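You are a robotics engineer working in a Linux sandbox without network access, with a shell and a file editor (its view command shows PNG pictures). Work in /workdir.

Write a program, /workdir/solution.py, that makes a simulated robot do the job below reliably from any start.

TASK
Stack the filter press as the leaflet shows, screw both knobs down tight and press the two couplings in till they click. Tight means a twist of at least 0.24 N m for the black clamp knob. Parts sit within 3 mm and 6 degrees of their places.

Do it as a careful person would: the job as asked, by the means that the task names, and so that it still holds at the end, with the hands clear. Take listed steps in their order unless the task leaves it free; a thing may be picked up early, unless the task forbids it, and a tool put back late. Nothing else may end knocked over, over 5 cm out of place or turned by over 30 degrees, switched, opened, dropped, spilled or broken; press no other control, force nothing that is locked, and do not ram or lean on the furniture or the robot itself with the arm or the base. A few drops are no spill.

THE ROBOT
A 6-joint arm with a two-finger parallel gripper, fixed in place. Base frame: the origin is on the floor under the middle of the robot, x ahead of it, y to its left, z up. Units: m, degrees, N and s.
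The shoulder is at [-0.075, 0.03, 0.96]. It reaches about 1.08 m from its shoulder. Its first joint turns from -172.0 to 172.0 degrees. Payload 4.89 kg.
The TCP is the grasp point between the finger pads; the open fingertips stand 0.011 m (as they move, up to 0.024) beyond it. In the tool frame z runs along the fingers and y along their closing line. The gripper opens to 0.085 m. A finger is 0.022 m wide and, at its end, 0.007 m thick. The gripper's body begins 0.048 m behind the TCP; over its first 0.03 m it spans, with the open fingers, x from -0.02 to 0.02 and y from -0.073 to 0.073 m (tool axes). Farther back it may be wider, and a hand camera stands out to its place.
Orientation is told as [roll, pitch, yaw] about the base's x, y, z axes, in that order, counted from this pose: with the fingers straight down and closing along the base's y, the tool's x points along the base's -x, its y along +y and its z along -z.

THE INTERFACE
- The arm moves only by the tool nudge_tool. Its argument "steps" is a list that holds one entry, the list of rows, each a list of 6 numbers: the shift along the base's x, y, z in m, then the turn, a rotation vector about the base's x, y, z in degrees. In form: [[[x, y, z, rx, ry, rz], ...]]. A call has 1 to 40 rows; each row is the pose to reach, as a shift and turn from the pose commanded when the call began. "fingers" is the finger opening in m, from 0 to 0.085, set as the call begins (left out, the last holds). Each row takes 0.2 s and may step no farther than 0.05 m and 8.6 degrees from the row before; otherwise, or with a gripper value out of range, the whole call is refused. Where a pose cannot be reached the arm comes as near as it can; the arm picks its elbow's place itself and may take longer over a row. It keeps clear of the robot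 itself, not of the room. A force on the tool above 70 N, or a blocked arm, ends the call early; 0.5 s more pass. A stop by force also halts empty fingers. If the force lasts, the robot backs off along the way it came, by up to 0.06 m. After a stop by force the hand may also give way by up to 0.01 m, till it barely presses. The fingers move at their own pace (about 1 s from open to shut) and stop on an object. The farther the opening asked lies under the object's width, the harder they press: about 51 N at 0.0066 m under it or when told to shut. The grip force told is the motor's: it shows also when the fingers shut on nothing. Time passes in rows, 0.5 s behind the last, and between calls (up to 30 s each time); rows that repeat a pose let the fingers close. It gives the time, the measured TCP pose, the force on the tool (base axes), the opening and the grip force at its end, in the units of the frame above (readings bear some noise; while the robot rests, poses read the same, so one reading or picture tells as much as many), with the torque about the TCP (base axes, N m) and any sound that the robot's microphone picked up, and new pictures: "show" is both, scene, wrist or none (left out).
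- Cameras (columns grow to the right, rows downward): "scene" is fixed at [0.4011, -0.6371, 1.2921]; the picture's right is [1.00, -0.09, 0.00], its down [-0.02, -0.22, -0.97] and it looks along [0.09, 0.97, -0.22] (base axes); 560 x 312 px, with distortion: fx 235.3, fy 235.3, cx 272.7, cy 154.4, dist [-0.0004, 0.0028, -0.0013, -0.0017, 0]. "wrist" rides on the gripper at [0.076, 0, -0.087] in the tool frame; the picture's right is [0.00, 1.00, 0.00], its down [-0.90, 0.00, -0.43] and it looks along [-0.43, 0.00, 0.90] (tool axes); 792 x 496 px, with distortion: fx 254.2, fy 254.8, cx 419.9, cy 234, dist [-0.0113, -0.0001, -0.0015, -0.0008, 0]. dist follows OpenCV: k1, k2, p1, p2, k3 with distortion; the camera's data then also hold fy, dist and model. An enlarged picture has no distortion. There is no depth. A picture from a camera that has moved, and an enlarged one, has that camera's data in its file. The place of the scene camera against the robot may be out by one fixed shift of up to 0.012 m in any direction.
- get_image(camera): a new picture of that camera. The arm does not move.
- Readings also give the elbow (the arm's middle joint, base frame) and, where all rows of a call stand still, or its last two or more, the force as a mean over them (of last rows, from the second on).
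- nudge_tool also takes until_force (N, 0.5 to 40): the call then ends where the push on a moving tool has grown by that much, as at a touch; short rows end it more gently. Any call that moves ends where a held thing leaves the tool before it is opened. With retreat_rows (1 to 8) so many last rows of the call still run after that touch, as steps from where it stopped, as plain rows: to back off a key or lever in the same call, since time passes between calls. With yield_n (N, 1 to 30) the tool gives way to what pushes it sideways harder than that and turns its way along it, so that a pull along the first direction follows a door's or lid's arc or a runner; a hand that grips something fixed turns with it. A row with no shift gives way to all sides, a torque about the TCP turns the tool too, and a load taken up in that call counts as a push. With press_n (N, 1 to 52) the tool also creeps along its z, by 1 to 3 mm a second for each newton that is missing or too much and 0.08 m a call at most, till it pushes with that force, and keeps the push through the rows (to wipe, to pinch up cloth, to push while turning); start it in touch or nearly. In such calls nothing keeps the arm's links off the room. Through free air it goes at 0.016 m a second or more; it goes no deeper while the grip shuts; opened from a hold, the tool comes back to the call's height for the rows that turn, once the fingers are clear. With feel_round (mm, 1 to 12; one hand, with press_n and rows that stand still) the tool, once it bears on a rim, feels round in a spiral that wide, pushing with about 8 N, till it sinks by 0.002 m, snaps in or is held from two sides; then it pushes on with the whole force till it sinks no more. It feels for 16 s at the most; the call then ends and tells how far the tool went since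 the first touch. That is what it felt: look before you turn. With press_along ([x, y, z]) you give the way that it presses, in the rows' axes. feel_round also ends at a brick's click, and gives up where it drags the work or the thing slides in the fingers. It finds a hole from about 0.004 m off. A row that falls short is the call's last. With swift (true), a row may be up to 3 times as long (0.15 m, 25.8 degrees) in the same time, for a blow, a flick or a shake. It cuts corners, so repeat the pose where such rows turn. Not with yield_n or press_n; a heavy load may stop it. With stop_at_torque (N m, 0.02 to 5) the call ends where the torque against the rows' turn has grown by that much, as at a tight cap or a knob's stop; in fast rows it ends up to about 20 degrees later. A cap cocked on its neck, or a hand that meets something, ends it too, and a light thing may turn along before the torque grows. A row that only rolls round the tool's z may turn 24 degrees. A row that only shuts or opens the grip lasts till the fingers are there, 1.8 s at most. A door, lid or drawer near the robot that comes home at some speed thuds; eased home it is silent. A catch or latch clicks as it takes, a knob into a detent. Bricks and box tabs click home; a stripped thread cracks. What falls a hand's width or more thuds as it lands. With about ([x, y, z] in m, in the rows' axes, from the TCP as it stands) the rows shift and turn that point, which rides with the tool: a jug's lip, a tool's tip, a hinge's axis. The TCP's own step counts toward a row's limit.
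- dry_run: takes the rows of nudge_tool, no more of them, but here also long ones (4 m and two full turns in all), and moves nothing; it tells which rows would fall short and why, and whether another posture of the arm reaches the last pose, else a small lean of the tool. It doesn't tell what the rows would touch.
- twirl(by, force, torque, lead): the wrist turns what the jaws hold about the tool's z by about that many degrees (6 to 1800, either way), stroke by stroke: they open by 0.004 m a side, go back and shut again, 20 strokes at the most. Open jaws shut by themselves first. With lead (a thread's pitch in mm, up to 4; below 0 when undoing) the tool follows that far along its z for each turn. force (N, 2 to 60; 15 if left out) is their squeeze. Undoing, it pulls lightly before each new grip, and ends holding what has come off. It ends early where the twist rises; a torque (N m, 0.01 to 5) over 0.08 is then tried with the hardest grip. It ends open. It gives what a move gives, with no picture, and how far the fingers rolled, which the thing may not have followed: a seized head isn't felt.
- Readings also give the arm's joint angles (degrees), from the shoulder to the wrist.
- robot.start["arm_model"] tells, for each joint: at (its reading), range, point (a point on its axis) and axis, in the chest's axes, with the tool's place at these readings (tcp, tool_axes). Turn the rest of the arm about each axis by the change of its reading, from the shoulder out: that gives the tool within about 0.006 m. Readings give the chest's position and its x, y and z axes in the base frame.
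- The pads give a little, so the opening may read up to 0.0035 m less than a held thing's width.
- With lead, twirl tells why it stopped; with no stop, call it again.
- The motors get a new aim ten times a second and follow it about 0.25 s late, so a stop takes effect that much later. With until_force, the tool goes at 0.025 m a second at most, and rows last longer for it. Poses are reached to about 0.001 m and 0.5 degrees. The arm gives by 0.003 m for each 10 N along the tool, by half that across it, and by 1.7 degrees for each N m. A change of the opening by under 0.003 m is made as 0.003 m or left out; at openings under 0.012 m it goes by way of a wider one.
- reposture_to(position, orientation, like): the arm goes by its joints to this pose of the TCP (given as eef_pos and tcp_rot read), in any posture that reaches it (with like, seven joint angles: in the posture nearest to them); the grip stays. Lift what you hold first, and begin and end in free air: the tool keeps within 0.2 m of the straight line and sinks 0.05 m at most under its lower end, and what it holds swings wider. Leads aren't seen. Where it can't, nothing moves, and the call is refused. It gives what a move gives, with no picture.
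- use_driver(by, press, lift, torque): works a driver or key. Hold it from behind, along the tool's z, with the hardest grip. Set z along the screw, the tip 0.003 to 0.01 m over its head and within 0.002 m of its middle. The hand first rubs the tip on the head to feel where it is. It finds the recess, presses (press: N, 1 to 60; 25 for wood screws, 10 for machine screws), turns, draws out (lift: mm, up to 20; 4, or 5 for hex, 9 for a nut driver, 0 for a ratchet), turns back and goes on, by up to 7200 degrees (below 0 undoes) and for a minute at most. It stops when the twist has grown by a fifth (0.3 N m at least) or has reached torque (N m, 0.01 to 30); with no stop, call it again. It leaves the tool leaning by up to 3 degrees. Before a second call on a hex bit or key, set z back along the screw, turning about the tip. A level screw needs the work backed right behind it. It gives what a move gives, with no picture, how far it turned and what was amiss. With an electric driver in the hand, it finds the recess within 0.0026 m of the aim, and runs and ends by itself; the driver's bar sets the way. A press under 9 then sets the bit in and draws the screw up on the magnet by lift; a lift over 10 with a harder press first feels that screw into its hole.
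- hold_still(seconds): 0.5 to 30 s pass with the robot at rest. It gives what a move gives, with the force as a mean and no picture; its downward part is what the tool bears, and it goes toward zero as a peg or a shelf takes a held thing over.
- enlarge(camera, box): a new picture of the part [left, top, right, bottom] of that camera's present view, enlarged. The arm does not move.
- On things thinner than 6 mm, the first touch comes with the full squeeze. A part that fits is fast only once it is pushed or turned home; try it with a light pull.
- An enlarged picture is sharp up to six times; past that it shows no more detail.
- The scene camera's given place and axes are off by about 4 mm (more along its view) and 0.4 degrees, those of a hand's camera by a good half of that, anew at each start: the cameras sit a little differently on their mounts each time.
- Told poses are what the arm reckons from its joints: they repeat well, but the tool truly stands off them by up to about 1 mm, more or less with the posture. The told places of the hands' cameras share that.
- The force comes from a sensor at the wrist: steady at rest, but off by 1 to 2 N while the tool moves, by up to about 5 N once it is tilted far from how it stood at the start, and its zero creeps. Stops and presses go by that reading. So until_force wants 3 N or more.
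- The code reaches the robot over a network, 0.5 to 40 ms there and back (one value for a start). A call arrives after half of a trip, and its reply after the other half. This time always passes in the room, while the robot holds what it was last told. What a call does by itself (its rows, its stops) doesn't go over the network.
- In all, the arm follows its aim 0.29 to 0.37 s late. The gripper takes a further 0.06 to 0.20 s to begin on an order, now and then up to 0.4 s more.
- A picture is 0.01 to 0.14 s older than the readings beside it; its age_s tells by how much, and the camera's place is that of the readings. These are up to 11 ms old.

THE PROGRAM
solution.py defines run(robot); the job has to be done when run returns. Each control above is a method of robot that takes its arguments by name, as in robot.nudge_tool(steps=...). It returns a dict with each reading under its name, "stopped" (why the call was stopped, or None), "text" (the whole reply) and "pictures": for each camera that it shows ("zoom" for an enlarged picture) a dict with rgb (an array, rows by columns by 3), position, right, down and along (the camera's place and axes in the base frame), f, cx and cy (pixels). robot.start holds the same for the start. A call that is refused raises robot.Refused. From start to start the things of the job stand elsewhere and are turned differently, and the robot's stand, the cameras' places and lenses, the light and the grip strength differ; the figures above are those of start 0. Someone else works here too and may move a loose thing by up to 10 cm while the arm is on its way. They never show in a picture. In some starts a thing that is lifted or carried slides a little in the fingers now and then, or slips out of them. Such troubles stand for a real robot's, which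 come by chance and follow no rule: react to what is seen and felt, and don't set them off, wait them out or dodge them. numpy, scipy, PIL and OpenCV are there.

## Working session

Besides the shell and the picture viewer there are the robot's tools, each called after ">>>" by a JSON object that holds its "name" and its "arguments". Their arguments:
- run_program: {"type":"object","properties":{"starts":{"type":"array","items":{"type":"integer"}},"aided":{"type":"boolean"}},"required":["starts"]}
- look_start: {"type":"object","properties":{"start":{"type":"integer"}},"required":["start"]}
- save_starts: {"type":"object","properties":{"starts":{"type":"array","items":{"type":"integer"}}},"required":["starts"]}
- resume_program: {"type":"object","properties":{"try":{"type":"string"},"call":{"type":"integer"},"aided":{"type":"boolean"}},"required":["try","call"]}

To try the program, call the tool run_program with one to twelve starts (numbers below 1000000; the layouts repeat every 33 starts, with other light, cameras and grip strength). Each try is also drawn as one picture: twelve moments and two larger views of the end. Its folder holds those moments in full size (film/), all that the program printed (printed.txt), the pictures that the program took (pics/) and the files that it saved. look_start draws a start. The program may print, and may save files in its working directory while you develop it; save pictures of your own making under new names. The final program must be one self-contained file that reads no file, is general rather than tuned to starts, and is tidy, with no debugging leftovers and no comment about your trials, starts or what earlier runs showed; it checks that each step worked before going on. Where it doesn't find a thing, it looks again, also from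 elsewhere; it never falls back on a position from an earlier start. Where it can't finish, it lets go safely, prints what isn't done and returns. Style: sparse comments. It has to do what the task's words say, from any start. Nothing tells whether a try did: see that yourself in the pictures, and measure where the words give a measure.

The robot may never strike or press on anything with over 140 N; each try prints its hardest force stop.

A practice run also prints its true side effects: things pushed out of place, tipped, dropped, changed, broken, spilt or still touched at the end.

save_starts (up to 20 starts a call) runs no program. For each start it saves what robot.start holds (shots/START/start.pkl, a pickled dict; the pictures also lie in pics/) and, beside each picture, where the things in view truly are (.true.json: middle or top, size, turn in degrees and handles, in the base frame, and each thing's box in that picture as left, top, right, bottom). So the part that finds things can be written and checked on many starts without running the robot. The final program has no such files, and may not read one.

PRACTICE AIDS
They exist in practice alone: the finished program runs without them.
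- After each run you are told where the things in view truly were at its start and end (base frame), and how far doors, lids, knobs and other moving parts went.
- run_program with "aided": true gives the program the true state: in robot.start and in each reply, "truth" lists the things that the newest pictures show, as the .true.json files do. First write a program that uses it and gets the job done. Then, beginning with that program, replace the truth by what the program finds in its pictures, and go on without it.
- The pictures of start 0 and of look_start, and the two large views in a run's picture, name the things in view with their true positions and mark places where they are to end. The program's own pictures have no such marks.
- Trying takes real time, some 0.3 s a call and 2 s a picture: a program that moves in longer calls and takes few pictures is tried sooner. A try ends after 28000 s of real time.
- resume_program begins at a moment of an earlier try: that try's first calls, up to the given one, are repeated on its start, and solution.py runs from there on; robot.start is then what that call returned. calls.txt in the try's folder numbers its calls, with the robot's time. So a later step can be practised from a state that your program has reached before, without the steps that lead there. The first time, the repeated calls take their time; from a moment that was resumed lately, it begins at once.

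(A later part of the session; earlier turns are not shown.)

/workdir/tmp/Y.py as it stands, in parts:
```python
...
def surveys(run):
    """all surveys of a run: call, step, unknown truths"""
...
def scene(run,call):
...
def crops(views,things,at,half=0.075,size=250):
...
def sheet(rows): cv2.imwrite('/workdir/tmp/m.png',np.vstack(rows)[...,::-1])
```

>>> {"name": "run_program", "arguments": {"starts": [17,18,19,2,8,12,16,21,22,23,24,25], "aided": true}}

```text
start 17: the program ran to its end; ended at 1690 s after 771 calls; force stops 0; side effects: none; picture: runs/035_start17/film.png
truly, at the start (base frame, m): blue drain plate middle [0.825, -0.356, 0.745], turned -67.0 degrees; white filter pad middle [0.365, -0.568, 0.756], turned -127.0 degrees; yellow spacer frame middle [0.736, -0.237, 0.745], turned 76.0 degrees; blue drain plate middle [0.696, -0.363, 0.745], turned 137.0 degrees; black filter pad middle [0.437, -0.622, 0.756], turned -127.0 degrees; yellow spacer frame middle [0.46, -0.127, 0.745], turned -135.0 degrees; blue drain plate middle [0.549, -0.245, 0.745], turned -149.0 degrees; brown filter pad middle [0.293, -0.514, 0.756], turned -127.0 degrees; yellow spacer frame middle [0.99, -0.359, 0.745], turned -25.0 degrees; steel head plate middle [0.303, -0.703, 0.747], turned -116.0 degrees; white sleeve middle [0.418, -0.747, 0.751], turned 51.0 degrees; white sleeve middle [0.202, -0.547, 0.751], turned 66.0 degrees; black clamp knob middle [0.38, -0.809, 0.75], turned 131.0 degrees; black clamp knob middle [0.459, -0.791, 0.75], turned 69.0 degrees; red inlet coupling middle [0.61, -0.558, 0.748], turned -150.0 degrees; green outlet coupling middle [0.274, -0.397, 0.748], turned 158.0 degrees
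truly, at the end (base frame, m): blue drain plate middle [0.539, -0.483, 0.805], turned -135.0 degrees; yellow spacer frame middle [0.539, -0.483, 0.795], turned 45.0 degrees; blue drain plate middle [0.539, -0.483, 0.781], turned 45.0 degrees; yellow spacer frame middle [0.539, -0.483, 0.819], turned 45.0 degrees; blue drain plate middle [0.54, -0.483, 0.829], turned 45.0 degrees; brown filter pad middle [0.539, -0.482, 0.836], turned -135.0 degrees; yellow spacer frame middle [0.54, -0.483, 0.843], turned -135.0 degrees; steel head plate middle [0.54, -0.483, 0.855], turned -135.0 degrees; white sleeve middle [0.571, -0.451, 0.872], turned 78.0 degrees; white sleeve middle [0.508, -0.515, 0.873], turned -157.0 degrees; black clamp knob middle [0.496, -0.581, 0.758], turned -55.0 degrees; black clamp knob middle [0.571, -0.451, 0.894], turned 90.0 degrees; red inlet coupling middle [0.44, -0.297, 0.748], turned -130.0 degrees; green outlet coupling middle [0.274, -0.397, 0.748], turned 158.0 degrees; leaflet middle [0.712, -0.655, 0.873], turned -135.0 degrees; filter press base middle [0.531, -0.474, 0.817], turned -135.0 degrees
Trouble: injected drop
Trouble: injected drop
Trouble: no sleeve is in sight and within reach
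Trouble: no sleeve is in sight and within reach
Trouble: no sleeve is in sight and within reach
Trouble: no sleeve is in sight and within reach
Trouble: injected drop
Trouble: no knob is in sight and within reach
Trouble: no knob is in sight and within reach
Trouble: no knob is in sight and within reach
Trouble: no knob is in sight and within reach
Trouble: no knob is in sight and within reach
Trouble: no knob is in sight and within reach
Trouble: no knob is in sight and within reach
Not fitted: knob, green coupling, red coupling

start 18: the program ran to its end; ended at 2039 s after 1028 calls; force stops 1, the hardest at 70 N; side effects: none; picture: runs/035_start18/film.png
truly, at the start (base frame, m): blue drain plate middle [0.543, 0.062, 0.745], turned 67.0 degrees; white filter pad middle [0.722, -0.295, 0.756], turned -93.0 degrees; yellow spacer frame middle [0.533, 0.269, 0.745], turned -115.0 degrees; blue drain plate middle [0.499, -0.119, 0.745], turned -80.0 degrees; black filter pad middle [0.812, -0.3, 0.756], turned -93.0 degrees; yellow spacer frame middle [0.704, 0.23, 0.745], turned -109.0 degrees; blue drain plate middle [0.751, 0.061, 0.745], turned 124.0 degrees; brown filter pad middle [0.632, -0.291, 0.756], turned -93.0 degrees; yellow spacer frame middle [0.934, 0.177, 0.745], turned -9.0 degrees; steel head plate middle [0.589, -0.431, 0.747], turned -68.0 degrees; white sleeve middle [0.887, -0.359, 0.751], turned 5.0 degrees; white sleeve middle [0.754, -0.402, 0.751], turned -123.0 degrees; black clamp knob middle [0.817, -0.406, 0.75], turned -87.0 degrees; black clamp knob middle [0.898, -0.495, 0.75], turned 108.0 degrees; red inlet coupling middle [0.518, -0.239, 0.748], turned 172.0 degrees; coupling block middle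 [0.598, -0.11, 0.749], turned -90.0 degrees
truly, at the end (base frame, m): blue drain plate middle [0.723, -0.11, 0.805], turned -90.0 degrees; yellow spacer frame middle [0.723, -0.11, 0.795], turned 90.0 degrees; blue drain plate middle [0.723, -0.11, 0.829], turned -90.0 degrees; black filter pad middle [0.723, -0.11, 0.812], turned -90.0 degrees; yellow spacer frame middle [0.723, -0.11, 0.819], turned 90.0 degrees; blue drain plate middle [0.723, -0.11, 0.781], turned 90.0 degrees; brown filter pad middle [0.723, -0.11, 0.836], turned -90.0 degrees; yellow spacer frame middle [0.724, -0.11, 0.843], turned -90.0 degrees; steel head plate middle [0.723, -0.11, 0.855], turned -90.0 degrees; white sleeve middle [0.724, -0.065, 0.873], turned 90.0 degrees; white sleeve middle [0.723, -0.154, 0.873], turned -173.0 degrees; black clamp knob middle [0.723, -0.065, 0.894], turned -69.0 degrees; black clamp knob middle [0.723, -0.155, 0.894], turned 164.0 degrees; red inlet coupling middle [0.723, -0.11, 0.873], turned 134.0 degrees; green outlet coupling middle [0.663, -0.11, 0.783], turned -164.0 degrees; filter press base middle [0.711, -0.11, 0.817], turned -90.0 degrees
Trouble: injected drop
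Trouble: the sleeve is not where it was
Trouble: no sleeve is in sight and within reach
Trouble: no sleeve is in sight and within reach
Trouble: injected drop
Trouble: injected drop
Trouble: injected drop
Trouble: injected drop
Trouble: injected drop
The filter press is assembled.

start 19: the program ran to its end; ended at 1823 s after 799 calls; force stops 0; side effects: fp outlet on the floor; picture: runs/035_start19/film.png
truly, at the start (base frame, m): blue drain plate middle [0.821, 0.081, 0.745], turned -173.0 degrees; white filter pad middle [0.866, -0.287, 0.756], turned -85.0 degrees; yellow spacer frame middle [0.619, -0.039, 0.745], turned 106.0 degrees; blue drain plate middle [0.662, 0.252, 0.745], turned 82.0 degrees; black filter pad middle [0.955, -0.279, 0.756], turned -85.0 degrees; yellow spacer frame middle [0.791, 0.261, 0.745], turned -151.0 degrees; blue drain plate middle [0.931, 0.054, 0.745], turned -83.0 degrees; brown filter pad middle [0.776, -0.295, 0.756], turned -85.0 degrees; yellow spacer frame middle [0.986, 0.187, 0.745], turned -19.0 degrees; steel head plate middle [0.629, -0.447, 0.747], turned 163.0 degrees; white sleeve middle [1.02, -0.422, 0.751], turned 103.0 degrees; white sleeve middle [0.849, -0.432, 0.751], turned -105.0 degrees; black clamp knob middle [0.793, -0.425, 0.75], turned 168.0 degrees; black clamp knob middle [0.92, -0.448, 0.75], turned 6.0 degrees; red inlet coupling middle [0.77, -0.19, 0.748], turned -127.0 degrees; green outlet coupling middle [0.68, -0.368, 0.748], turned 80.0 degrees
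truly, at the end (base frame, m): blue drain plate middle [0.873, -0.11, 0.781], turned 90.0 degrees; yellow spacer frame middle [0.873, -0.109, 0.795], turned 90.0 degrees; blue drain plate middle [0.873, -0.11, 0.805], turned -89.0 degrees; black filter pad middle [0.873, -0.109, 0.812], turned 90.0 degrees; yellow spacer frame middle [0.873, -0.11, 0.819], turned 90.0 degrees; blue drain plate middle [0.873, -0.11, 0.829], turned -90.0 degrees; brown filter pad middle [0.873, -0.11, 0.836], turned -90.0 degrees; yellow spacer frame middle [0.873, -0.11, 0.843], turned -90.0 degrees; steel head plate middle [0.873, -0.109, 0.855], turned -90.0 degrees; white sleeve middle [0.873, -0.154, 0.873], turned 81.0 degrees; black clamp knob middle [0.873, -0.065, 0.894], turned 162.0 degrees; black clamp knob middle [0.655, -0.413, 0.75], turned -93.0 degrees; red inlet coupling middle [0.77, -0.19, 0.748], turned -127.0 degrees; filter press base middle [0.86, -0.11, 0.817], turned -90.0 degrees; leaflet middle [1.118, -0.138, 0.873], turned -94.0 degrees; coupling block middle [0.748, -0.11, 0.749], turned -90.0 degrees
Trouble: a pose was out of reach
Trouble: stopped in row 10: the held thing left the tool; the commanded pose is now the measured one
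Trouble: a pose was out of reach
Trouble: something is in the way of the yellow frame
Trouble: stopped in row 11: the held thing left the tool; the commanded pose is now the measured one
Trouble: stopped in row 21: the held thing left the tool; the commanded pose is now the measured one
Trouble: injected drop
Trouble: injected drop
Trouble: no knob is in sight and within reach
Trouble: no knob is in sight and within reach
Trouble: no knob is in sight and within reach
Trouble: no knob is in sight and within reach
Trouble: no knob is in sight and within reach
Trouble: no knob is in sight and within reach
Not fitted: knob, green coupling, red coupling

start 2: the program ran to its end; ended at 1495 s after 654 calls; force stops 0; side effects: none; picture: runs/035_start2/film.png
truly, at the start (base frame, m): blue drain plate middle [0.491, -0.125, 0.745], turned 109.0 degrees; white filter pad middle [0.699, -0.336, 0.756], turned -94.0 degrees; yellow spacer frame middle [0.455, 0.151, 0.745], turned -5.0 degrees; blue drain plate middle [0.479, 0.006, 0.745], turned 176.0 degrees; black filter pad middle [0.789, -0.342, 0.756], turned -94.0 degrees; yellow spacer frame middle [0.667, 0.165, 0.745], turned -95.0 degrees; blue drain plate middle [0.793, 0.009, 0.745], turned -118.0 degrees; brown filter pad middle [0.61, -0.33, 0.756], turned -94.0 degrees; yellow spacer frame middle [0.854, 0.149, 0.745], turned 176.0 degrees; steel head plate middle [0.603, -0.491, 0.747], turned 99.0 degrees; white sleeve middle [0.529, -0.262, 0.751], turned 174.0 degrees; white sleeve middle [0.668, -0.474, 0.751], turned -35.0 degrees; black clamp knob middle [0.839, -0.207, 0.75], turned -168.0 degrees; black clamp knob middle [0.721, -0.48, 0.75], turned 21.0 degrees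; red inlet coupling middle [0.486, -0.22, 0.748], turned -73.0 degrees; green outlet coupling middle [0.698, 0.054, 0.748], turned 32.0 degrees
truly, at the end (base frame, m): blue drain plate middle [0.723, -0.16, 0.781], turned 90.0 degrees; yellow spacer frame middle [0.723, -0.16, 0.843], turned -90.0 degrees; blue drain plate middle [0.723, -0.16, 0.829], turned -90.0 degrees; yellow spacer frame middle [0.723, -0.159, 0.819], turned 90.0 degrees; blue drain plate middle [0.724, -0.159, 0.805], turned 90.0 degrees; brown filter pad middle [0.723, -0.16, 0.836], turned -90.0 degrees; yellow spacer frame middle [0.723, -0.159, 0.795], turned 90.0 degrees; steel head plate middle [0.723, -0.16, 0.855], turned 91.0 degrees; white sleeve middle [0.724, -0.114, 0.872], turned -142.0 degrees; white sleeve middle [0.724, -0.205, 0.873], turned -7.0 degrees; black clamp knob middle [0.763, 0.262, 0.75], turned -92.0 degrees; black clamp knob middle [0.723, -0.115, 0.894], turned -8.0 degrees; red inlet coupling middle [0.486, -0.22, 0.748], turned -73.0 degrees; green outlet coupling middle [0.698, 0.054, 0.748], turned 32.0 degrees; filter press base middle [0.711, -0.16, 0.817], turned -90.0 degrees; leaflet middle [0.981, -0.213, 0.873], turned -91.0 degrees
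Trouble: stopped in row 6: the held thing left the tool; the commanded pose is now the measured one
Trouble: stopped in row 9: the held thing left the tool; the commanded pose is now the measured one
Trouble: stopped in row 21: the held thing left the tool; the commanded pose is now the measured one
Trouble: injected drop
Trouble: injected drop
Trouble: no knob is in sight and within reach
Trouble: no knob is in sight and within reach
Trouble: no knob is in sight and within reach
Trouble: no knob is in sight and within reach
Trouble: no knob is in sight and within reach
Trouble: no knob is in sight and within reach
Not fitted: knob, green coupling, red coupling

start 8: the program ran to its end; ended at 1366 s after 636 calls; force stops 0; side effects: none; picture: runs/035_start8/film.png
truly, at the start (base frame, m): blue drain plate middle [0.422, 0.383, 0.745], turned -180.0 degrees; white filter pad middle [0.788, 0.328, 0.756], turned -42.0 degrees; yellow spacer frame middle [0.337, 0.498, 0.745], turned 162.0 degrees; blue drain plate middle [0.526, 0.526, 0.745], turned -49.0 degrees; black filter pad middle [0.849, 0.394, 0.756], turned -42.0 degrees; yellow spacer frame middle [0.397, 0.608, 0.745], turned -57.0 degrees; blue drain plate middle [0.568, 0.605, 0.745], turned 138.0 degrees; brown filter pad middle [0.727, 0.262, 0.756], turned -42.0 degrees; yellow spacer frame middle [0.613, 0.757, 0.745], turned 138.0 degrees; steel head plate middle [0.691, 0.134, 0.747], turned 108.0 degrees; white sleeve middle [0.842, 0.157, 0.751], turned -120.0 degrees; white sleeve middle [0.918, 0.26, 0.751], turned 81.0 degrees; black clamp knob middle [0.861, 0.22, 0.75], turned -27.0 degrees; black clamp knob middle [0.954, 0.212, 0.75], turned 3.0 degrees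; red inlet coupling middle [0.545, 0.307, 0.748], turned 124.0 degrees; green outlet coupling middle [0.63, 0.258, 0.748], turned 13.0 degrees
truly, at the end (base frame, m): yellow spacer frame middle [0.695, 0.469, 0.795], turned 135.0 degrees; blue drain plate middle [0.695, 0.469, 0.829], turned -45.0 degrees; yellow spacer frame middle [0.695, 0.469, 0.819], turned 135.0 degrees; blue drain plate middle [0.695, 0.469, 0.805], turned 135.0 degrees; brown filter pad middle [0.695, 0.47, 0.836], turned -45.0 degrees; yellow spacer frame middle [0.695, 0.469, 0.843], turned -45.0 degrees; steel head plate middle [0.695, 0.469, 0.855], turned 136.0 degrees; white sleeve middle [0.727, 0.438, 0.873], turned 135.0 degrees; black clamp knob middle [0.663, 0.501, 0.894], turned -70.0 degrees; black clamp knob middle [0.819, 0.271, 0.758], turned 13.0 degrees; red inlet coupling middle [0.545, 0.307, 0.748], turned 124.0 degrees; green outlet coupling middle [0.63, 0.258, 0.748], turned 13.0 degrees; leaflet middle [0.91, 0.584, 0.873], turned -49.0 degrees; filter press base middle [0.686, 0.46, 0.817], turned -45.0 degrees; coupling block middle [0.607, 0.38, 0.749], turned -45.0 degrees; pad rest middle [0.788, 0.328, 0.747], turned -42.0 degrees
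Trouble: stopped in row 4: the held thing left the tool; the commanded pose is now the measured one
Trouble: injected drop
Trouble: injected drop
Trouble: no knob is in sight and within reach
Trouble: no knob is in sight and within reach
Trouble: no knob is in sight and within reach
Trouble: no knob is in sight and within reach
Trouble: no knob is in sight and within reach
Trouble: no knob is in sight and within reach
Not fitted: knob, green coupling, red coupling

start 12: the program ran to its end; ended at 1594 s after 711 calls; force stops 0; side effects: none; picture: runs/035_start12/film.png
truly, at the start (base frame, m): blue drain plate middle [0.329, 0.402, 0.745], turned 10.0 degrees; white filter pad middle [0.637, 0.393, 0.756], turned -50.0 degrees; yellow spacer frame middle [0.128, 0.515, 0.745], turned -105.0 degrees; blue drain plate middle [0.302, 0.541, 0.745], turned -147.0 degrees; black filter pad middle [0.706, 0.451, 0.756], turned -50.0 degrees; yellow spacer frame middle [0.282, 0.691, 0.745], turned -19.0 degrees; blue drain plate middle [0.463, 0.727, 0.745], turned -55.0 degrees; brown filter pad middle [0.568, 0.335, 0.756], turned -50.0 degrees; yellow spacer frame middle [0.329, 0.856, 0.745], turned 23.0 degrees; steel head plate middle [0.517, 0.205, 0.747], turned -25.0 degrees; white sleeve middle [0.916, 0.34, 0.751], turned 21.0 degrees; white sleeve middle [0.635, 0.178, 0.751], turned 52.0 degrees; black clamp knob middle [0.869, 0.468, 0.75], turned 65.0 degrees; black clamp knob middle [0.779, 0.307, 0.75], turned 98.0 degrees; red inlet coupling middle [0.582, 0.652, 0.748], turned -64.0 degrees; green outlet coupling middle [0.711, 0.34, 0.748], turned 172.0 degrees
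truly, at the end (base frame, m): blue drain plate middle [0.554, 0.539, 0.781], turned -45.0 degrees; yellow spacer frame middle [0.554, 0.54, 0.795], turned 135.0 degrees; blue drain plate middle [0.553, 0.539, 0.805], turned 135.0 degrees; yellow spacer frame middle [0.553, 0.539, 0.819], turned -45.0 degrees; blue drain plate middle [0.554, 0.54, 0.829], turned 135.0 degrees; brown filter pad middle [0.553, 0.54, 0.836], turned -45.0 degrees; yellow spacer frame middle [0.553, 0.539, 0.843], turned -45.0 degrees; steel head plate middle [0.553, 0.54, 0.855], turned -45.0 degrees; white sleeve middle [0.585, 0.508, 0.873], turned 104.0 degrees; white sleeve middle [0.522, 0.571, 0.873], turned 94.0 degrees; black clamp knob middle [0.847, 0.283, 0.75], turned -94.0 degrees; black clamp knob middle [0.522, 0.571, 0.894], turned 67.0 degrees; red inlet coupling middle [0.582, 0.652, 0.748], turned -64.0 degrees; green outlet coupling middle [0.711, 0.34, 0.748], turned 172.0 degrees; leaflet middle [0.739, 0.7, 0.873], turned -42.0 degrees; filter press base middle [0.545, 0.531, 0.817], turned -45.0 degrees
Trouble: injected drop
Trouble: injected drop
Trouble: injected drop
Trouble: injected drop
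Trouble: injected drop
Trouble: stopped in row 8: the held thing left the tool; the commanded pose is now the measured one
Trouble: no knob is in sight and within reach
Trouble: no knob is in sight and within reach
Trouble: no knob is in sight and within reach
Trouble: no knob is in sight and within reach
Trouble: no knob is in sight and within reach
Trouble: no knob is in sight and within reach
Not fitted: knob, green coupling, red coupling

start 16: the program ran to its end; ended at 2626 s after 1189 calls; force stops 1, the hardest at 70 N; side effects: none; picture: runs/035_start16/film.png
truly, at the start (base frame, m): blue drain plate middle [0.458, 0.479, 0.745], turned -42.0 degrees; white filter pad middle [0.796, 0.281, 0.756], turned -48.0 degrees; yellow spacer frame middle [0.356, 0.582, 0.745], turned -42.0 degrees; blue drain plate middle [0.578, 0.587, 0.745], turned -70.0 degrees; black filter pad middle [0.863, 0.341, 0.756], turned -48.0 degrees; yellow spacer frame middle [0.418, 0.647, 0.745], turned -44.0 degrees; blue drain plate middle [0.487, 0.71, 0.745], turned 148.0 degrees; brown filter pad middle [0.729, 0.222, 0.756], turned -48.0 degrees; yellow spacer frame middle [0.378, 0.297, 0.745], turned -153.0 degrees; steel head plate middle [0.789, 0.061, 0.747], turned 68.0 degrees; white sleeve middle [1.051, 0.276, 0.751], turned 89.0 degrees; black clamp knob middle [0.855, 0.17, 0.75], turned -132.0 degrees; black clamp knob middle [0.945, 0.26, 0.75], turned 88.0 degrees; red inlet coupling middle [0.496, 0.549, 0.748], turned 48.0 degrees; green outlet coupling middle [0.635, 0.224, 0.748], turned 80.0 degrees; coupling block middle [0.571, 0.345, 0.749], turned -45.0 degrees
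truly, at the end (base frame, m): blue drain plate middle [0.66, 0.434, 0.805], turned -45.0 degrees; yellow spacer frame middle [0.66, 0.434, 0.843], turned 135.0 degrees; blue drain plate middle [0.66, 0.433, 0.781], turned 136.0 degrees; black filter pad middle [0.66, 0.433, 0.812], turned -45.0 degrees; yellow spacer frame middle [0.659, 0.434, 0.819], turned 135.0 degrees; blue drain plate middle [0.66, 0.433, 0.829], turned 135.0 degrees; brown filter pad middle [0.659, 0.433, 0.836], turned -45.0 degrees; yellow spacer frame middle [0.659, 0.433, 0.795], turned 135.0 degrees; steel head plate middle [0.66, 0.434, 0.855], turned -45.0 degrees; white sleeve middle [0.627, 0.465, 0.872], turned -148.0 degrees; white sleeve middle [0.691, 0.401, 0.873], turned 157.0 degrees; black clamp knob middle [0.628, 0.465, 0.894], turned -159.0 degrees; black clamp knob middle [0.691, 0.402, 0.894], turned 102.0 degrees; red inlet coupling middle [0.66, 0.434, 0.873], turned -150.0 degrees; green outlet coupling middle [0.617, 0.391, 0.783], turned -147.0 degrees; filter press base middle [0.651, 0.424, 0.817], turned -45.0 degrees
Trouble: injected drop
Trouble: stopped in row 10: the held thing left the tool; the commanded pose is now the measured one
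Trouble: injected drop
Trouble: the fingers missed the white pad
Trouble: the fingers missed the white pad
Trouble: the fingers missed the white pad
Trouble: stopped in row 3: the held thing left the tool; the commanded pose is now the measured one
Trouble: injected drop
Trouble: injected drop
Trouble: injected drop
Trouble: injected drop
Trouble: the sleeve is out of reach
Trouble: the sleeve is not in the fingers as it should be
Trouble: the sleeve is not where it was
Trouble: injected drop
Trouble: injected drop
Trouble: injected drop
The filter press is assembled.

start 21: the program ran to its end; ended at 1545 s after 711 calls; force stops 0; side effects: none; picture: runs/035_start21/film.png
truly, at the start (base frame, m): blue drain plate middle [0.247, 0.704, 0.745], turned 134.0 degrees; white filter pad middle [0.729, 0.48, 0.756], turned -48.0 degrees; yellow spacer frame middle [0.279, 0.777, 0.745], turned -43.0 degrees; blue drain plate middle [0.399, 0.575, 0.745], turned 30.0 degrees; black filter pad middle [0.797, 0.54, 0.756], turned -48.0 degrees; yellow spacer frame middle [0.326, 0.873, 0.745], turned 140.0 degrees; blue drain plate middle [0.499, 0.769, 0.745], turned -21.0 degrees; brown filter pad middle [0.662, 0.42, 0.756], turned -48.0 degrees; yellow spacer frame middle [0.462, 0.945, 0.745], turned -103.0 degrees; steel head plate middle [0.739, 0.29, 0.747], turned 59.0 degrees; white sleeve middle [0.662, 0.212, 0.751], turned 162.0 degrees; white sleeve middle [0.57, 0.393, 0.751], turned -51.0 degrees; black clamp knob middle [0.602, 0.312, 0.75], turned 106.0 degrees; black clamp knob middle [0.922, 0.52, 0.75], turned -73.0 degrees; red inlet coupling middle [0.443, 0.408, 0.748], turned -160.0 degrees; green outlet coupling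 middle [0.509, 0.461, 0.748], turned -1.0 degrees
truly, at the end (base frame, m): blue drain plate middle [0.624, 0.61, 0.829], turned -45.0 degrees; white filter pad middle [0.625, 0.61, 0.788], turned -45.0 degrees; yellow spacer frame middle [0.623, 0.61, 0.819], turned 135.0 degrees; blue drain plate middle [0.624, 0.61, 0.781], turned -45.0 degrees; black filter pad middle [0.625, 0.61, 0.812], turned -44.0 degrees; yellow spacer frame middle [0.624, 0.61, 0.795], turned -45.0 degrees; blue drain plate middle [0.624, 0.61, 0.805], turned -45.0 degrees; brown filter pad middle [0.624, 0.611, 0.836], turned -45.0 degrees; yellow spacer frame middle [0.625, 0.61, 0.843], turned 135.0 degrees; steel head plate middle [0.624, 0.61, 0.855], turned -45.0 degrees; white sleeve middle [0.656, 0.579, 0.873], turned -158.0 degrees; white sleeve middle [0.592, 0.642, 0.872], turned -38.0 degrees; black clamp knob middle [0.592, 0.642, 0.894], turned 12.0 degrees; black clamp knob middle [0.656, 0.578, 0.894], turned -64.0 degrees; red inlet coupling middle [0.624, 0.61, 0.872], turned -149.0 degrees; green outlet coupling middle [0.582, 0.568, 0.783], turned -150.0 degrees
Trouble: the fingers missed the blue plate
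Trouble: injected drop
Trouble: injected drop
Trouble: injected drop
The filter press is assembled.

start 22: the program ran to its end; ended at 1278 s after 671 calls; force stops 0; side effects: none; picture: runs/035_start22/film.png
truly, at the start (base frame, m): blue drain plate middle [0.435, 0.542, 0.745], turned -42.0 degrees; white filter pad middle [0.734, 0.331, 0.756], turned -45.0 degrees; yellow spacer frame middle [0.269, 0.374, 0.745], turned 144.0 degrees; blue drain plate middle [0.217, 0.594, 0.745], turned 35.0 degrees; black filter pad middle [0.798, 0.395, 0.756], turned -45.0 degrees; yellow spacer frame middle [0.317, 0.67, 0.745], turned -38.0 degrees; blue drain plate middle [0.506, 0.598, 0.745], turned 130.0 degrees; brown filter pad middle [0.67, 0.267, 0.756], turned -45.0 degrees; yellow spacer frame middle [0.526, 0.804, 0.745], turned 100.0 degrees; steel head plate middle [0.766, 0.106, 0.747], turned -117.0 degrees; white sleeve middle [0.571, 0.125, 0.751], turned 22.0 degrees; white sleeve middle [0.62, 0.226, 0.751], turned -101.0 degrees; black clamp knob middle [0.956, 0.361, 0.75], turned 33.0 degrees; black clamp knob middle [0.857, 0.227, 0.75], turned 67.0 degrees; red inlet coupling middle [0.527, 0.304, 0.748], turned 39.0 degrees; green outlet coupling middle [0.574, 0.629, 0.748], turned -167.0 degrees
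truly, at the end (base frame, m): blue drain plate middle [0.625, 0.469, 0.805], turned -45.0 degrees; white filter pad middle [0.624, 0.469, 0.788], turned -45.0 degrees; yellow spacer frame middle [0.624, 0.469, 0.795], turned 135.0 degrees; blue drain plate middle [0.624, 0.469, 0.781], turned -45.0 degrees; black filter pad middle [0.625, 0.469, 0.811], turned 135.0 degrees; yellow spacer frame middle [0.624, 0.469, 0.818], turned 135.0 degrees; blue drain plate middle [0.624, 0.469, 0.828], turned -45.0 degrees; brown filter pad middle [0.625, 0.469, 0.835], turned -45.0 degrees; yellow spacer frame middle [0.624, 0.469, 0.842], turned -45.0 degrees; steel head plate middle [0.625, 0.469, 0.854], turned -45.0 degrees; white sleeve middle [0.593, 0.501, 0.872], turned 65.0 degrees; white sleeve middle [0.577, 0.331, 0.748], turned 59.0 degrees; black clamp knob middle [0.956, 0.361, 0.75], turned 33.0 degrees; black clamp knob middle [0.857, 0.227, 0.75], turned 67.0 degrees; red inlet coupling middle [0.527, 0.304, 0.748], turned 39.0 degrees; green outlet coupling middle [0.574, 0.629, 0.748], turned -167.0 degrees
Trouble: the head plate is not where it was
Trouble: the fingers missed the head plate
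Trouble: injected drop
Trouble: no sleeve is in sight and within reach
Trouble: injected drop
Trouble: no sleeve is in sight and within reach
Trouble: no sleeve is in sight and within reach
Trouble: something is in the way of the sleeve
Trouble: something is in the way of the sleeve
Trouble: something is in the way of the sleeve
Not fitted: sleeve, knob, knob, green coupling, red coupling

start 23: the program ran to its end; ended at 1619 s after 739 calls; force stops 0; side effects: none; picture: runs/035_start23/film.png
truly, at the start (base frame, m): blue drain plate middle [0.193, 0.505, 0.745], turned -68.0 degrees; white filter pad middle [0.555, 0.385, 0.756], turned -45.0 degrees; yellow spacer frame middle [0.147, 0.755, 0.745], turned 141.0 degrees; blue drain plate middle [0.356, 0.617, 0.745], turned -117.0 degrees; black filter pad middle [0.619, 0.448, 0.756], turned -45.0 degrees; yellow spacer frame middle [0.256, 0.766, 0.745], turned -49.0 degrees; blue drain plate middle [0.409, 0.713, 0.745], turned -43.0 degrees; brown filter pad middle [0.491, 0.322, 0.756], turned -45.0 degrees; yellow spacer frame middle [0.355, 0.936, 0.745], turned -17.0 degrees; steel head plate middle [0.742, 0.267, 0.747], turned 45.0 degrees; white sleeve middle [0.65, 0.215, 0.751], turned 62.0 degrees; white sleeve middle [0.496, 0.169, 0.751], turned -88.0 degrees; black clamp knob middle [0.819, 0.49, 0.75], turned -79.0 degrees; black clamp knob middle [0.857, 0.36, 0.75], turned 112.0 degrees; red inlet coupling middle [0.35, 0.407, 0.748], turned -122.0 degrees; green outlet coupling middle [0.215, 0.618, 0.748], turned -144.0 degrees
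truly, at the end (base frame, m): blue drain plate middle [0.483, 0.54, 0.781], turned 135.0 degrees; yellow spacer frame middle [0.483, 0.54, 0.819], turned -45.0 degrees; blue drain plate middle [0.483, 0.539, 0.805], turned 135.0 degrees; yellow spacer frame middle [0.483, 0.539, 0.795], turned 135.0 degrees; blue drain plate middle [0.483, 0.539, 0.829], turned 135.0 degrees; brown filter pad middle [0.483, 0.539, 0.836], turned -45.0 degrees; yellow spacer frame middle [0.483, 0.539, 0.843], turned -46.0 degrees; steel head plate middle [0.483, 0.54, 0.855], turned -45.0 degrees; white sleeve middle [0.515, 0.507, 0.873], turned -55.0 degrees; black clamp knob middle [0.685, 0.41, 0.758], turned 79.0 degrees; black clamp knob middle [0.451, 0.571, 0.894], turned 70.0 degrees; red inlet coupling middle [0.35, 0.407, 0.748], turned -122.0 degrees; green outlet coupling middle [0.215, 0.618, 0.748], turned -144.0 degrees; leaflet middle [0.643, 0.707, 0.873], turned -50.0 degrees; filter press base middle [0.474, 0.531, 0.817], turned -45.0 degrees; coupling block middle [0.395, 0.451, 0.749], turned -45.0 degrees
Trouble: injected drop
Trouble: injected drop
Trouble: injected drop
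Trouble: injected drop
Trouble: injected drop
Trouble: no knob is in sight and within reach
Trouble: no knob is in sight and within reach
Trouble: no knob is in sight and within reach
Trouble: no knob is in sight and within reach
Trouble: no knob is in sight and within reach
Trouble: no knob is in sight and within reach
Trouble: no knob is in sight and within reach
Not fitted: knob, green coupling, red coupling

start 24: the program ran to its end; ended at 1363 s after 640 calls; force stops 0; side effects: none; picture: runs/035_start24/film.png
truly, at the start (base frame, m): blue drain plate middle [0.304, 0.394, 0.745], turned 2.0 degrees; white filter pad middle [0.676, 0.314, 0.756], turned -48.0 degrees; yellow spacer frame middle [0.234, 0.569, 0.745], turned -37.0 degrees; blue drain plate middle [0.451, 0.61, 0.745], turned -43.0 degrees; black filter pad middle [0.743, 0.374, 0.756], turned -48.0 degrees; yellow spacer frame middle [0.306, 0.719, 0.745], turned -33.0 degrees; blue drain plate middle [0.517, 0.686, 0.745], turned -52.0 degrees; brown filter pad middle [0.609, 0.254, 0.756], turned -48.0 degrees; yellow spacer frame middle [0.465, 0.856, 0.745], turned -55.0 degrees; steel head plate middle [0.693, 0.172, 0.747], turned 50.0 degrees; white sleeve middle [0.442, 0.339, 0.751], turned -80.0 degrees; white sleeve middle [0.689, 0.529, 0.751], turned -29.0 degrees; black clamp knob middle [0.919, 0.465, 0.75], turned -63.0 degrees; black clamp knob middle [0.957, 0.339, 0.75], turned -92.0 degrees; red inlet coupling middle [0.334, 0.511, 0.748], turned -67.0 degrees; green outlet coupling middle [0.407, 0.486, 0.748], turned 16.0 degrees
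truly, at the end (base frame, m): blue drain plate middle [0.589, 0.505, 0.781], turned -45.0 degrees; yellow spacer frame middle [0.59, 0.504, 0.795], turned 135.0 degrees; blue drain plate middle [0.589, 0.504, 0.805], turned 135.0 degrees; yellow spacer frame middle [0.589, 0.504, 0.819], turned 135.0 degrees; blue drain plate middle [0.589, 0.504, 0.829], turned 135.0 degrees; brown filter pad middle [0.589, 0.504, 0.836], turned -45.0 degrees; yellow spacer frame middle [0.589, 0.505, 0.843], turned 135.0 degrees; steel head plate middle [0.589, 0.504, 0.855], turned -45.0 degrees; white sleeve middle [0.556, 0.536, 0.872], turned -72.0 degrees; white sleeve middle [0.62, 0.473, 0.873], turned -52.0 degrees; black clamp knob middle [0.799, 0.099, 0.755], turned 49.0 degrees; black clamp knob middle [0.557, 0.536, 0.894], turned -68.0 degrees; red inlet coupling middle [0.334, 0.511, 0.748], turned -67.0 degrees; green outlet coupling middle [0.407, 0.486, 0.748], turned 16.0 degrees; leaflet middle [0.72, 0.697, 0.873], turned -46.0 degrees; filter press base middle [0.58, 0.495, 0.817], turned -45.0 degrees
Trouble: injected drop
Trouble: injected drop
Trouble: no knob is in sight and within reach
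Trouble: no knob is in sight and within reach
Trouble: no knob is in sight and within reach
Trouble: no knob is in sight and within reach
Trouble: no knob is in sight and within reach
Trouble: no knob is in sight and within reach
Not fitted: knob, green coupling, red coupling

start 25: the program ran to its end; ended at 1485 s after 691 calls; force stops 0; side effects: none; picture: runs/035_start25/film.png
truly, at the start (base frame, m): blue drain plate middle [0.48, 0.582, 0.745], turned -32.0 degrees; white filter pad middle [0.769, 0.366, 0.756], turned -45.0 degrees; yellow spacer frame middle [0.226, 0.58, 0.745], turned -63.0 degrees; blue drain plate middle [0.453, 0.394, 0.745], turned -122.0 degrees; black filter pad middle [0.833, 0.43, 0.756], turned -45.0 degrees; yellow spacer frame middle [0.352, 0.688, 0.745], turned -50.0 degrees; blue drain plate middle [0.542, 0.666, 0.745], turned 138.0 degrees; brown filter pad middle [0.706, 0.303, 0.756], turned -45.0 degrees; yellow spacer frame middle [0.453, 0.809, 0.745], turned 143.0 degrees; steel head plate middle [0.652, 0.118, 0.747], turned -35.0 degrees; white sleeve middle [0.489, 0.277, 0.751], turned 101.0 degrees; white sleeve middle [0.909, 0.337, 0.751], turned -172.0 degrees; black clamp knob middle [0.819, 0.263, 0.75], turned 44.0 degrees; black clamp knob middle [0.973, 0.268, 0.75], turned 105.0 degrees; red inlet coupling middle [0.888, 0.263, 0.748], turned 44.0 degrees; green outlet coupling middle [0.36, 0.518, 0.748], turned 79.0 degrees
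truly, at the end (base frame, m): blue drain plate middle [0.66, 0.504, 0.805], turned -45.0 degrees; white filter pad middle [0.659, 0.504, 0.788], turned -45.0 degrees; yellow spacer frame middle [0.66, 0.504, 0.795], turned 135.0 degrees; blue drain plate middle [0.66, 0.504, 0.781], turned 135.0 degrees; yellow spacer frame middle [0.66, 0.504, 0.819], turned 135.0 degrees; blue drain plate middle [0.66, 0.505, 0.829], turned 135.0 degrees; brown filter pad middle [0.66, 0.505, 0.836], turned -45.0 degrees; yellow spacer frame middle [0.66, 0.505, 0.843], turned -45.0 degrees; steel head plate middle [0.66, 0.505, 0.855], turned -45.0 degrees; white sleeve middle [0.691, 0.473, 0.873], turned -144.0 degrees; black clamp knob middle [0.628, 0.536, 0.894], turned 50.0 degrees; black clamp knob middle [0.778, 0.45, 0.754], turned -128.0 degrees; red inlet coupling middle [0.888, 0.263, 0.748], turned 44.0 degrees; green outlet coupling middle [0.36, 0.518, 0.748], turned 79.0 degrees; leaflet middle [0.81, 0.683, 0.873], turned -50.0 degrees; filter press base middle [0.651, 0.495, 0.817], turned -45.0 degrees
Trouble: injected drop
Trouble: injected drop
Trouble: injected drop
Trouble: injected drop
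Trouble: no knob is in sight and within reach
Trouble: no knob is in sight and within reach
Trouble: no knob is in sight and within reach
Trouble: no knob is in sight and within reach
Trouble: no knob is in sight and within reach
Trouble: no knob is in sight and within reach
Not fitted: knob, green coupling, red coupling
```

```bash
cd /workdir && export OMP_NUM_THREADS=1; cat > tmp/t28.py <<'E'
from Y import *
CASES=[]
for n in (17,19,2,8,12,23,24,25):
    run=f'035_start{n}'; S=surveys(run)
    c=[(call,u) for call,s,us in S for u in us if u['name']=='black clamp knob' and u['centre'][2]<0.88]
    CASES.append((run,[x[0] for x in c],c[-1][1] if c else None))
if __name__=='__main__':
    rows=[]
    for run,calls,u in CASES:
        print(run,calls,u and (u['centre'],u['tilt']))
        if u: rows.append(crops(scene(run,calls[-1]).views,[],np.array(u['centre']),0.04,160))
    sheet(rows)
E
cd tmp; python3 t28.py
```

```text
035_start17 [606, 656, 677, 698, 719, 740, 761] ([0.496, -0.581, 0.758], 152)
035_start19 [684, 705, 726, 747, 768, 789] ([0.655, -0.413, 0.75], 180)
035_start2 [539, 560, 581, 602, 623, 644] ([0.763, 0.262, 0.75], 180)
035_start8 [521, 542, 563, 584, 605, 626] ([0.819, 0.271, 0.758], 90)
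035_start12 [596, 617, 638, 659, 680, 701] ([0.847, 0.283, 0.75], 180)
035_start23 [574, 624, 645, 666, 687, 708, 729] ([0.685, 0.41, 0.758], 90)
035_start24 [525, 546, 567, 588, 609, 630] ([0.799, 0.099, 0.755], 164)
035_start25 [576, 597, 618, 639, 660, 681] ([0.778, 0.45, 0.754], 42)
```

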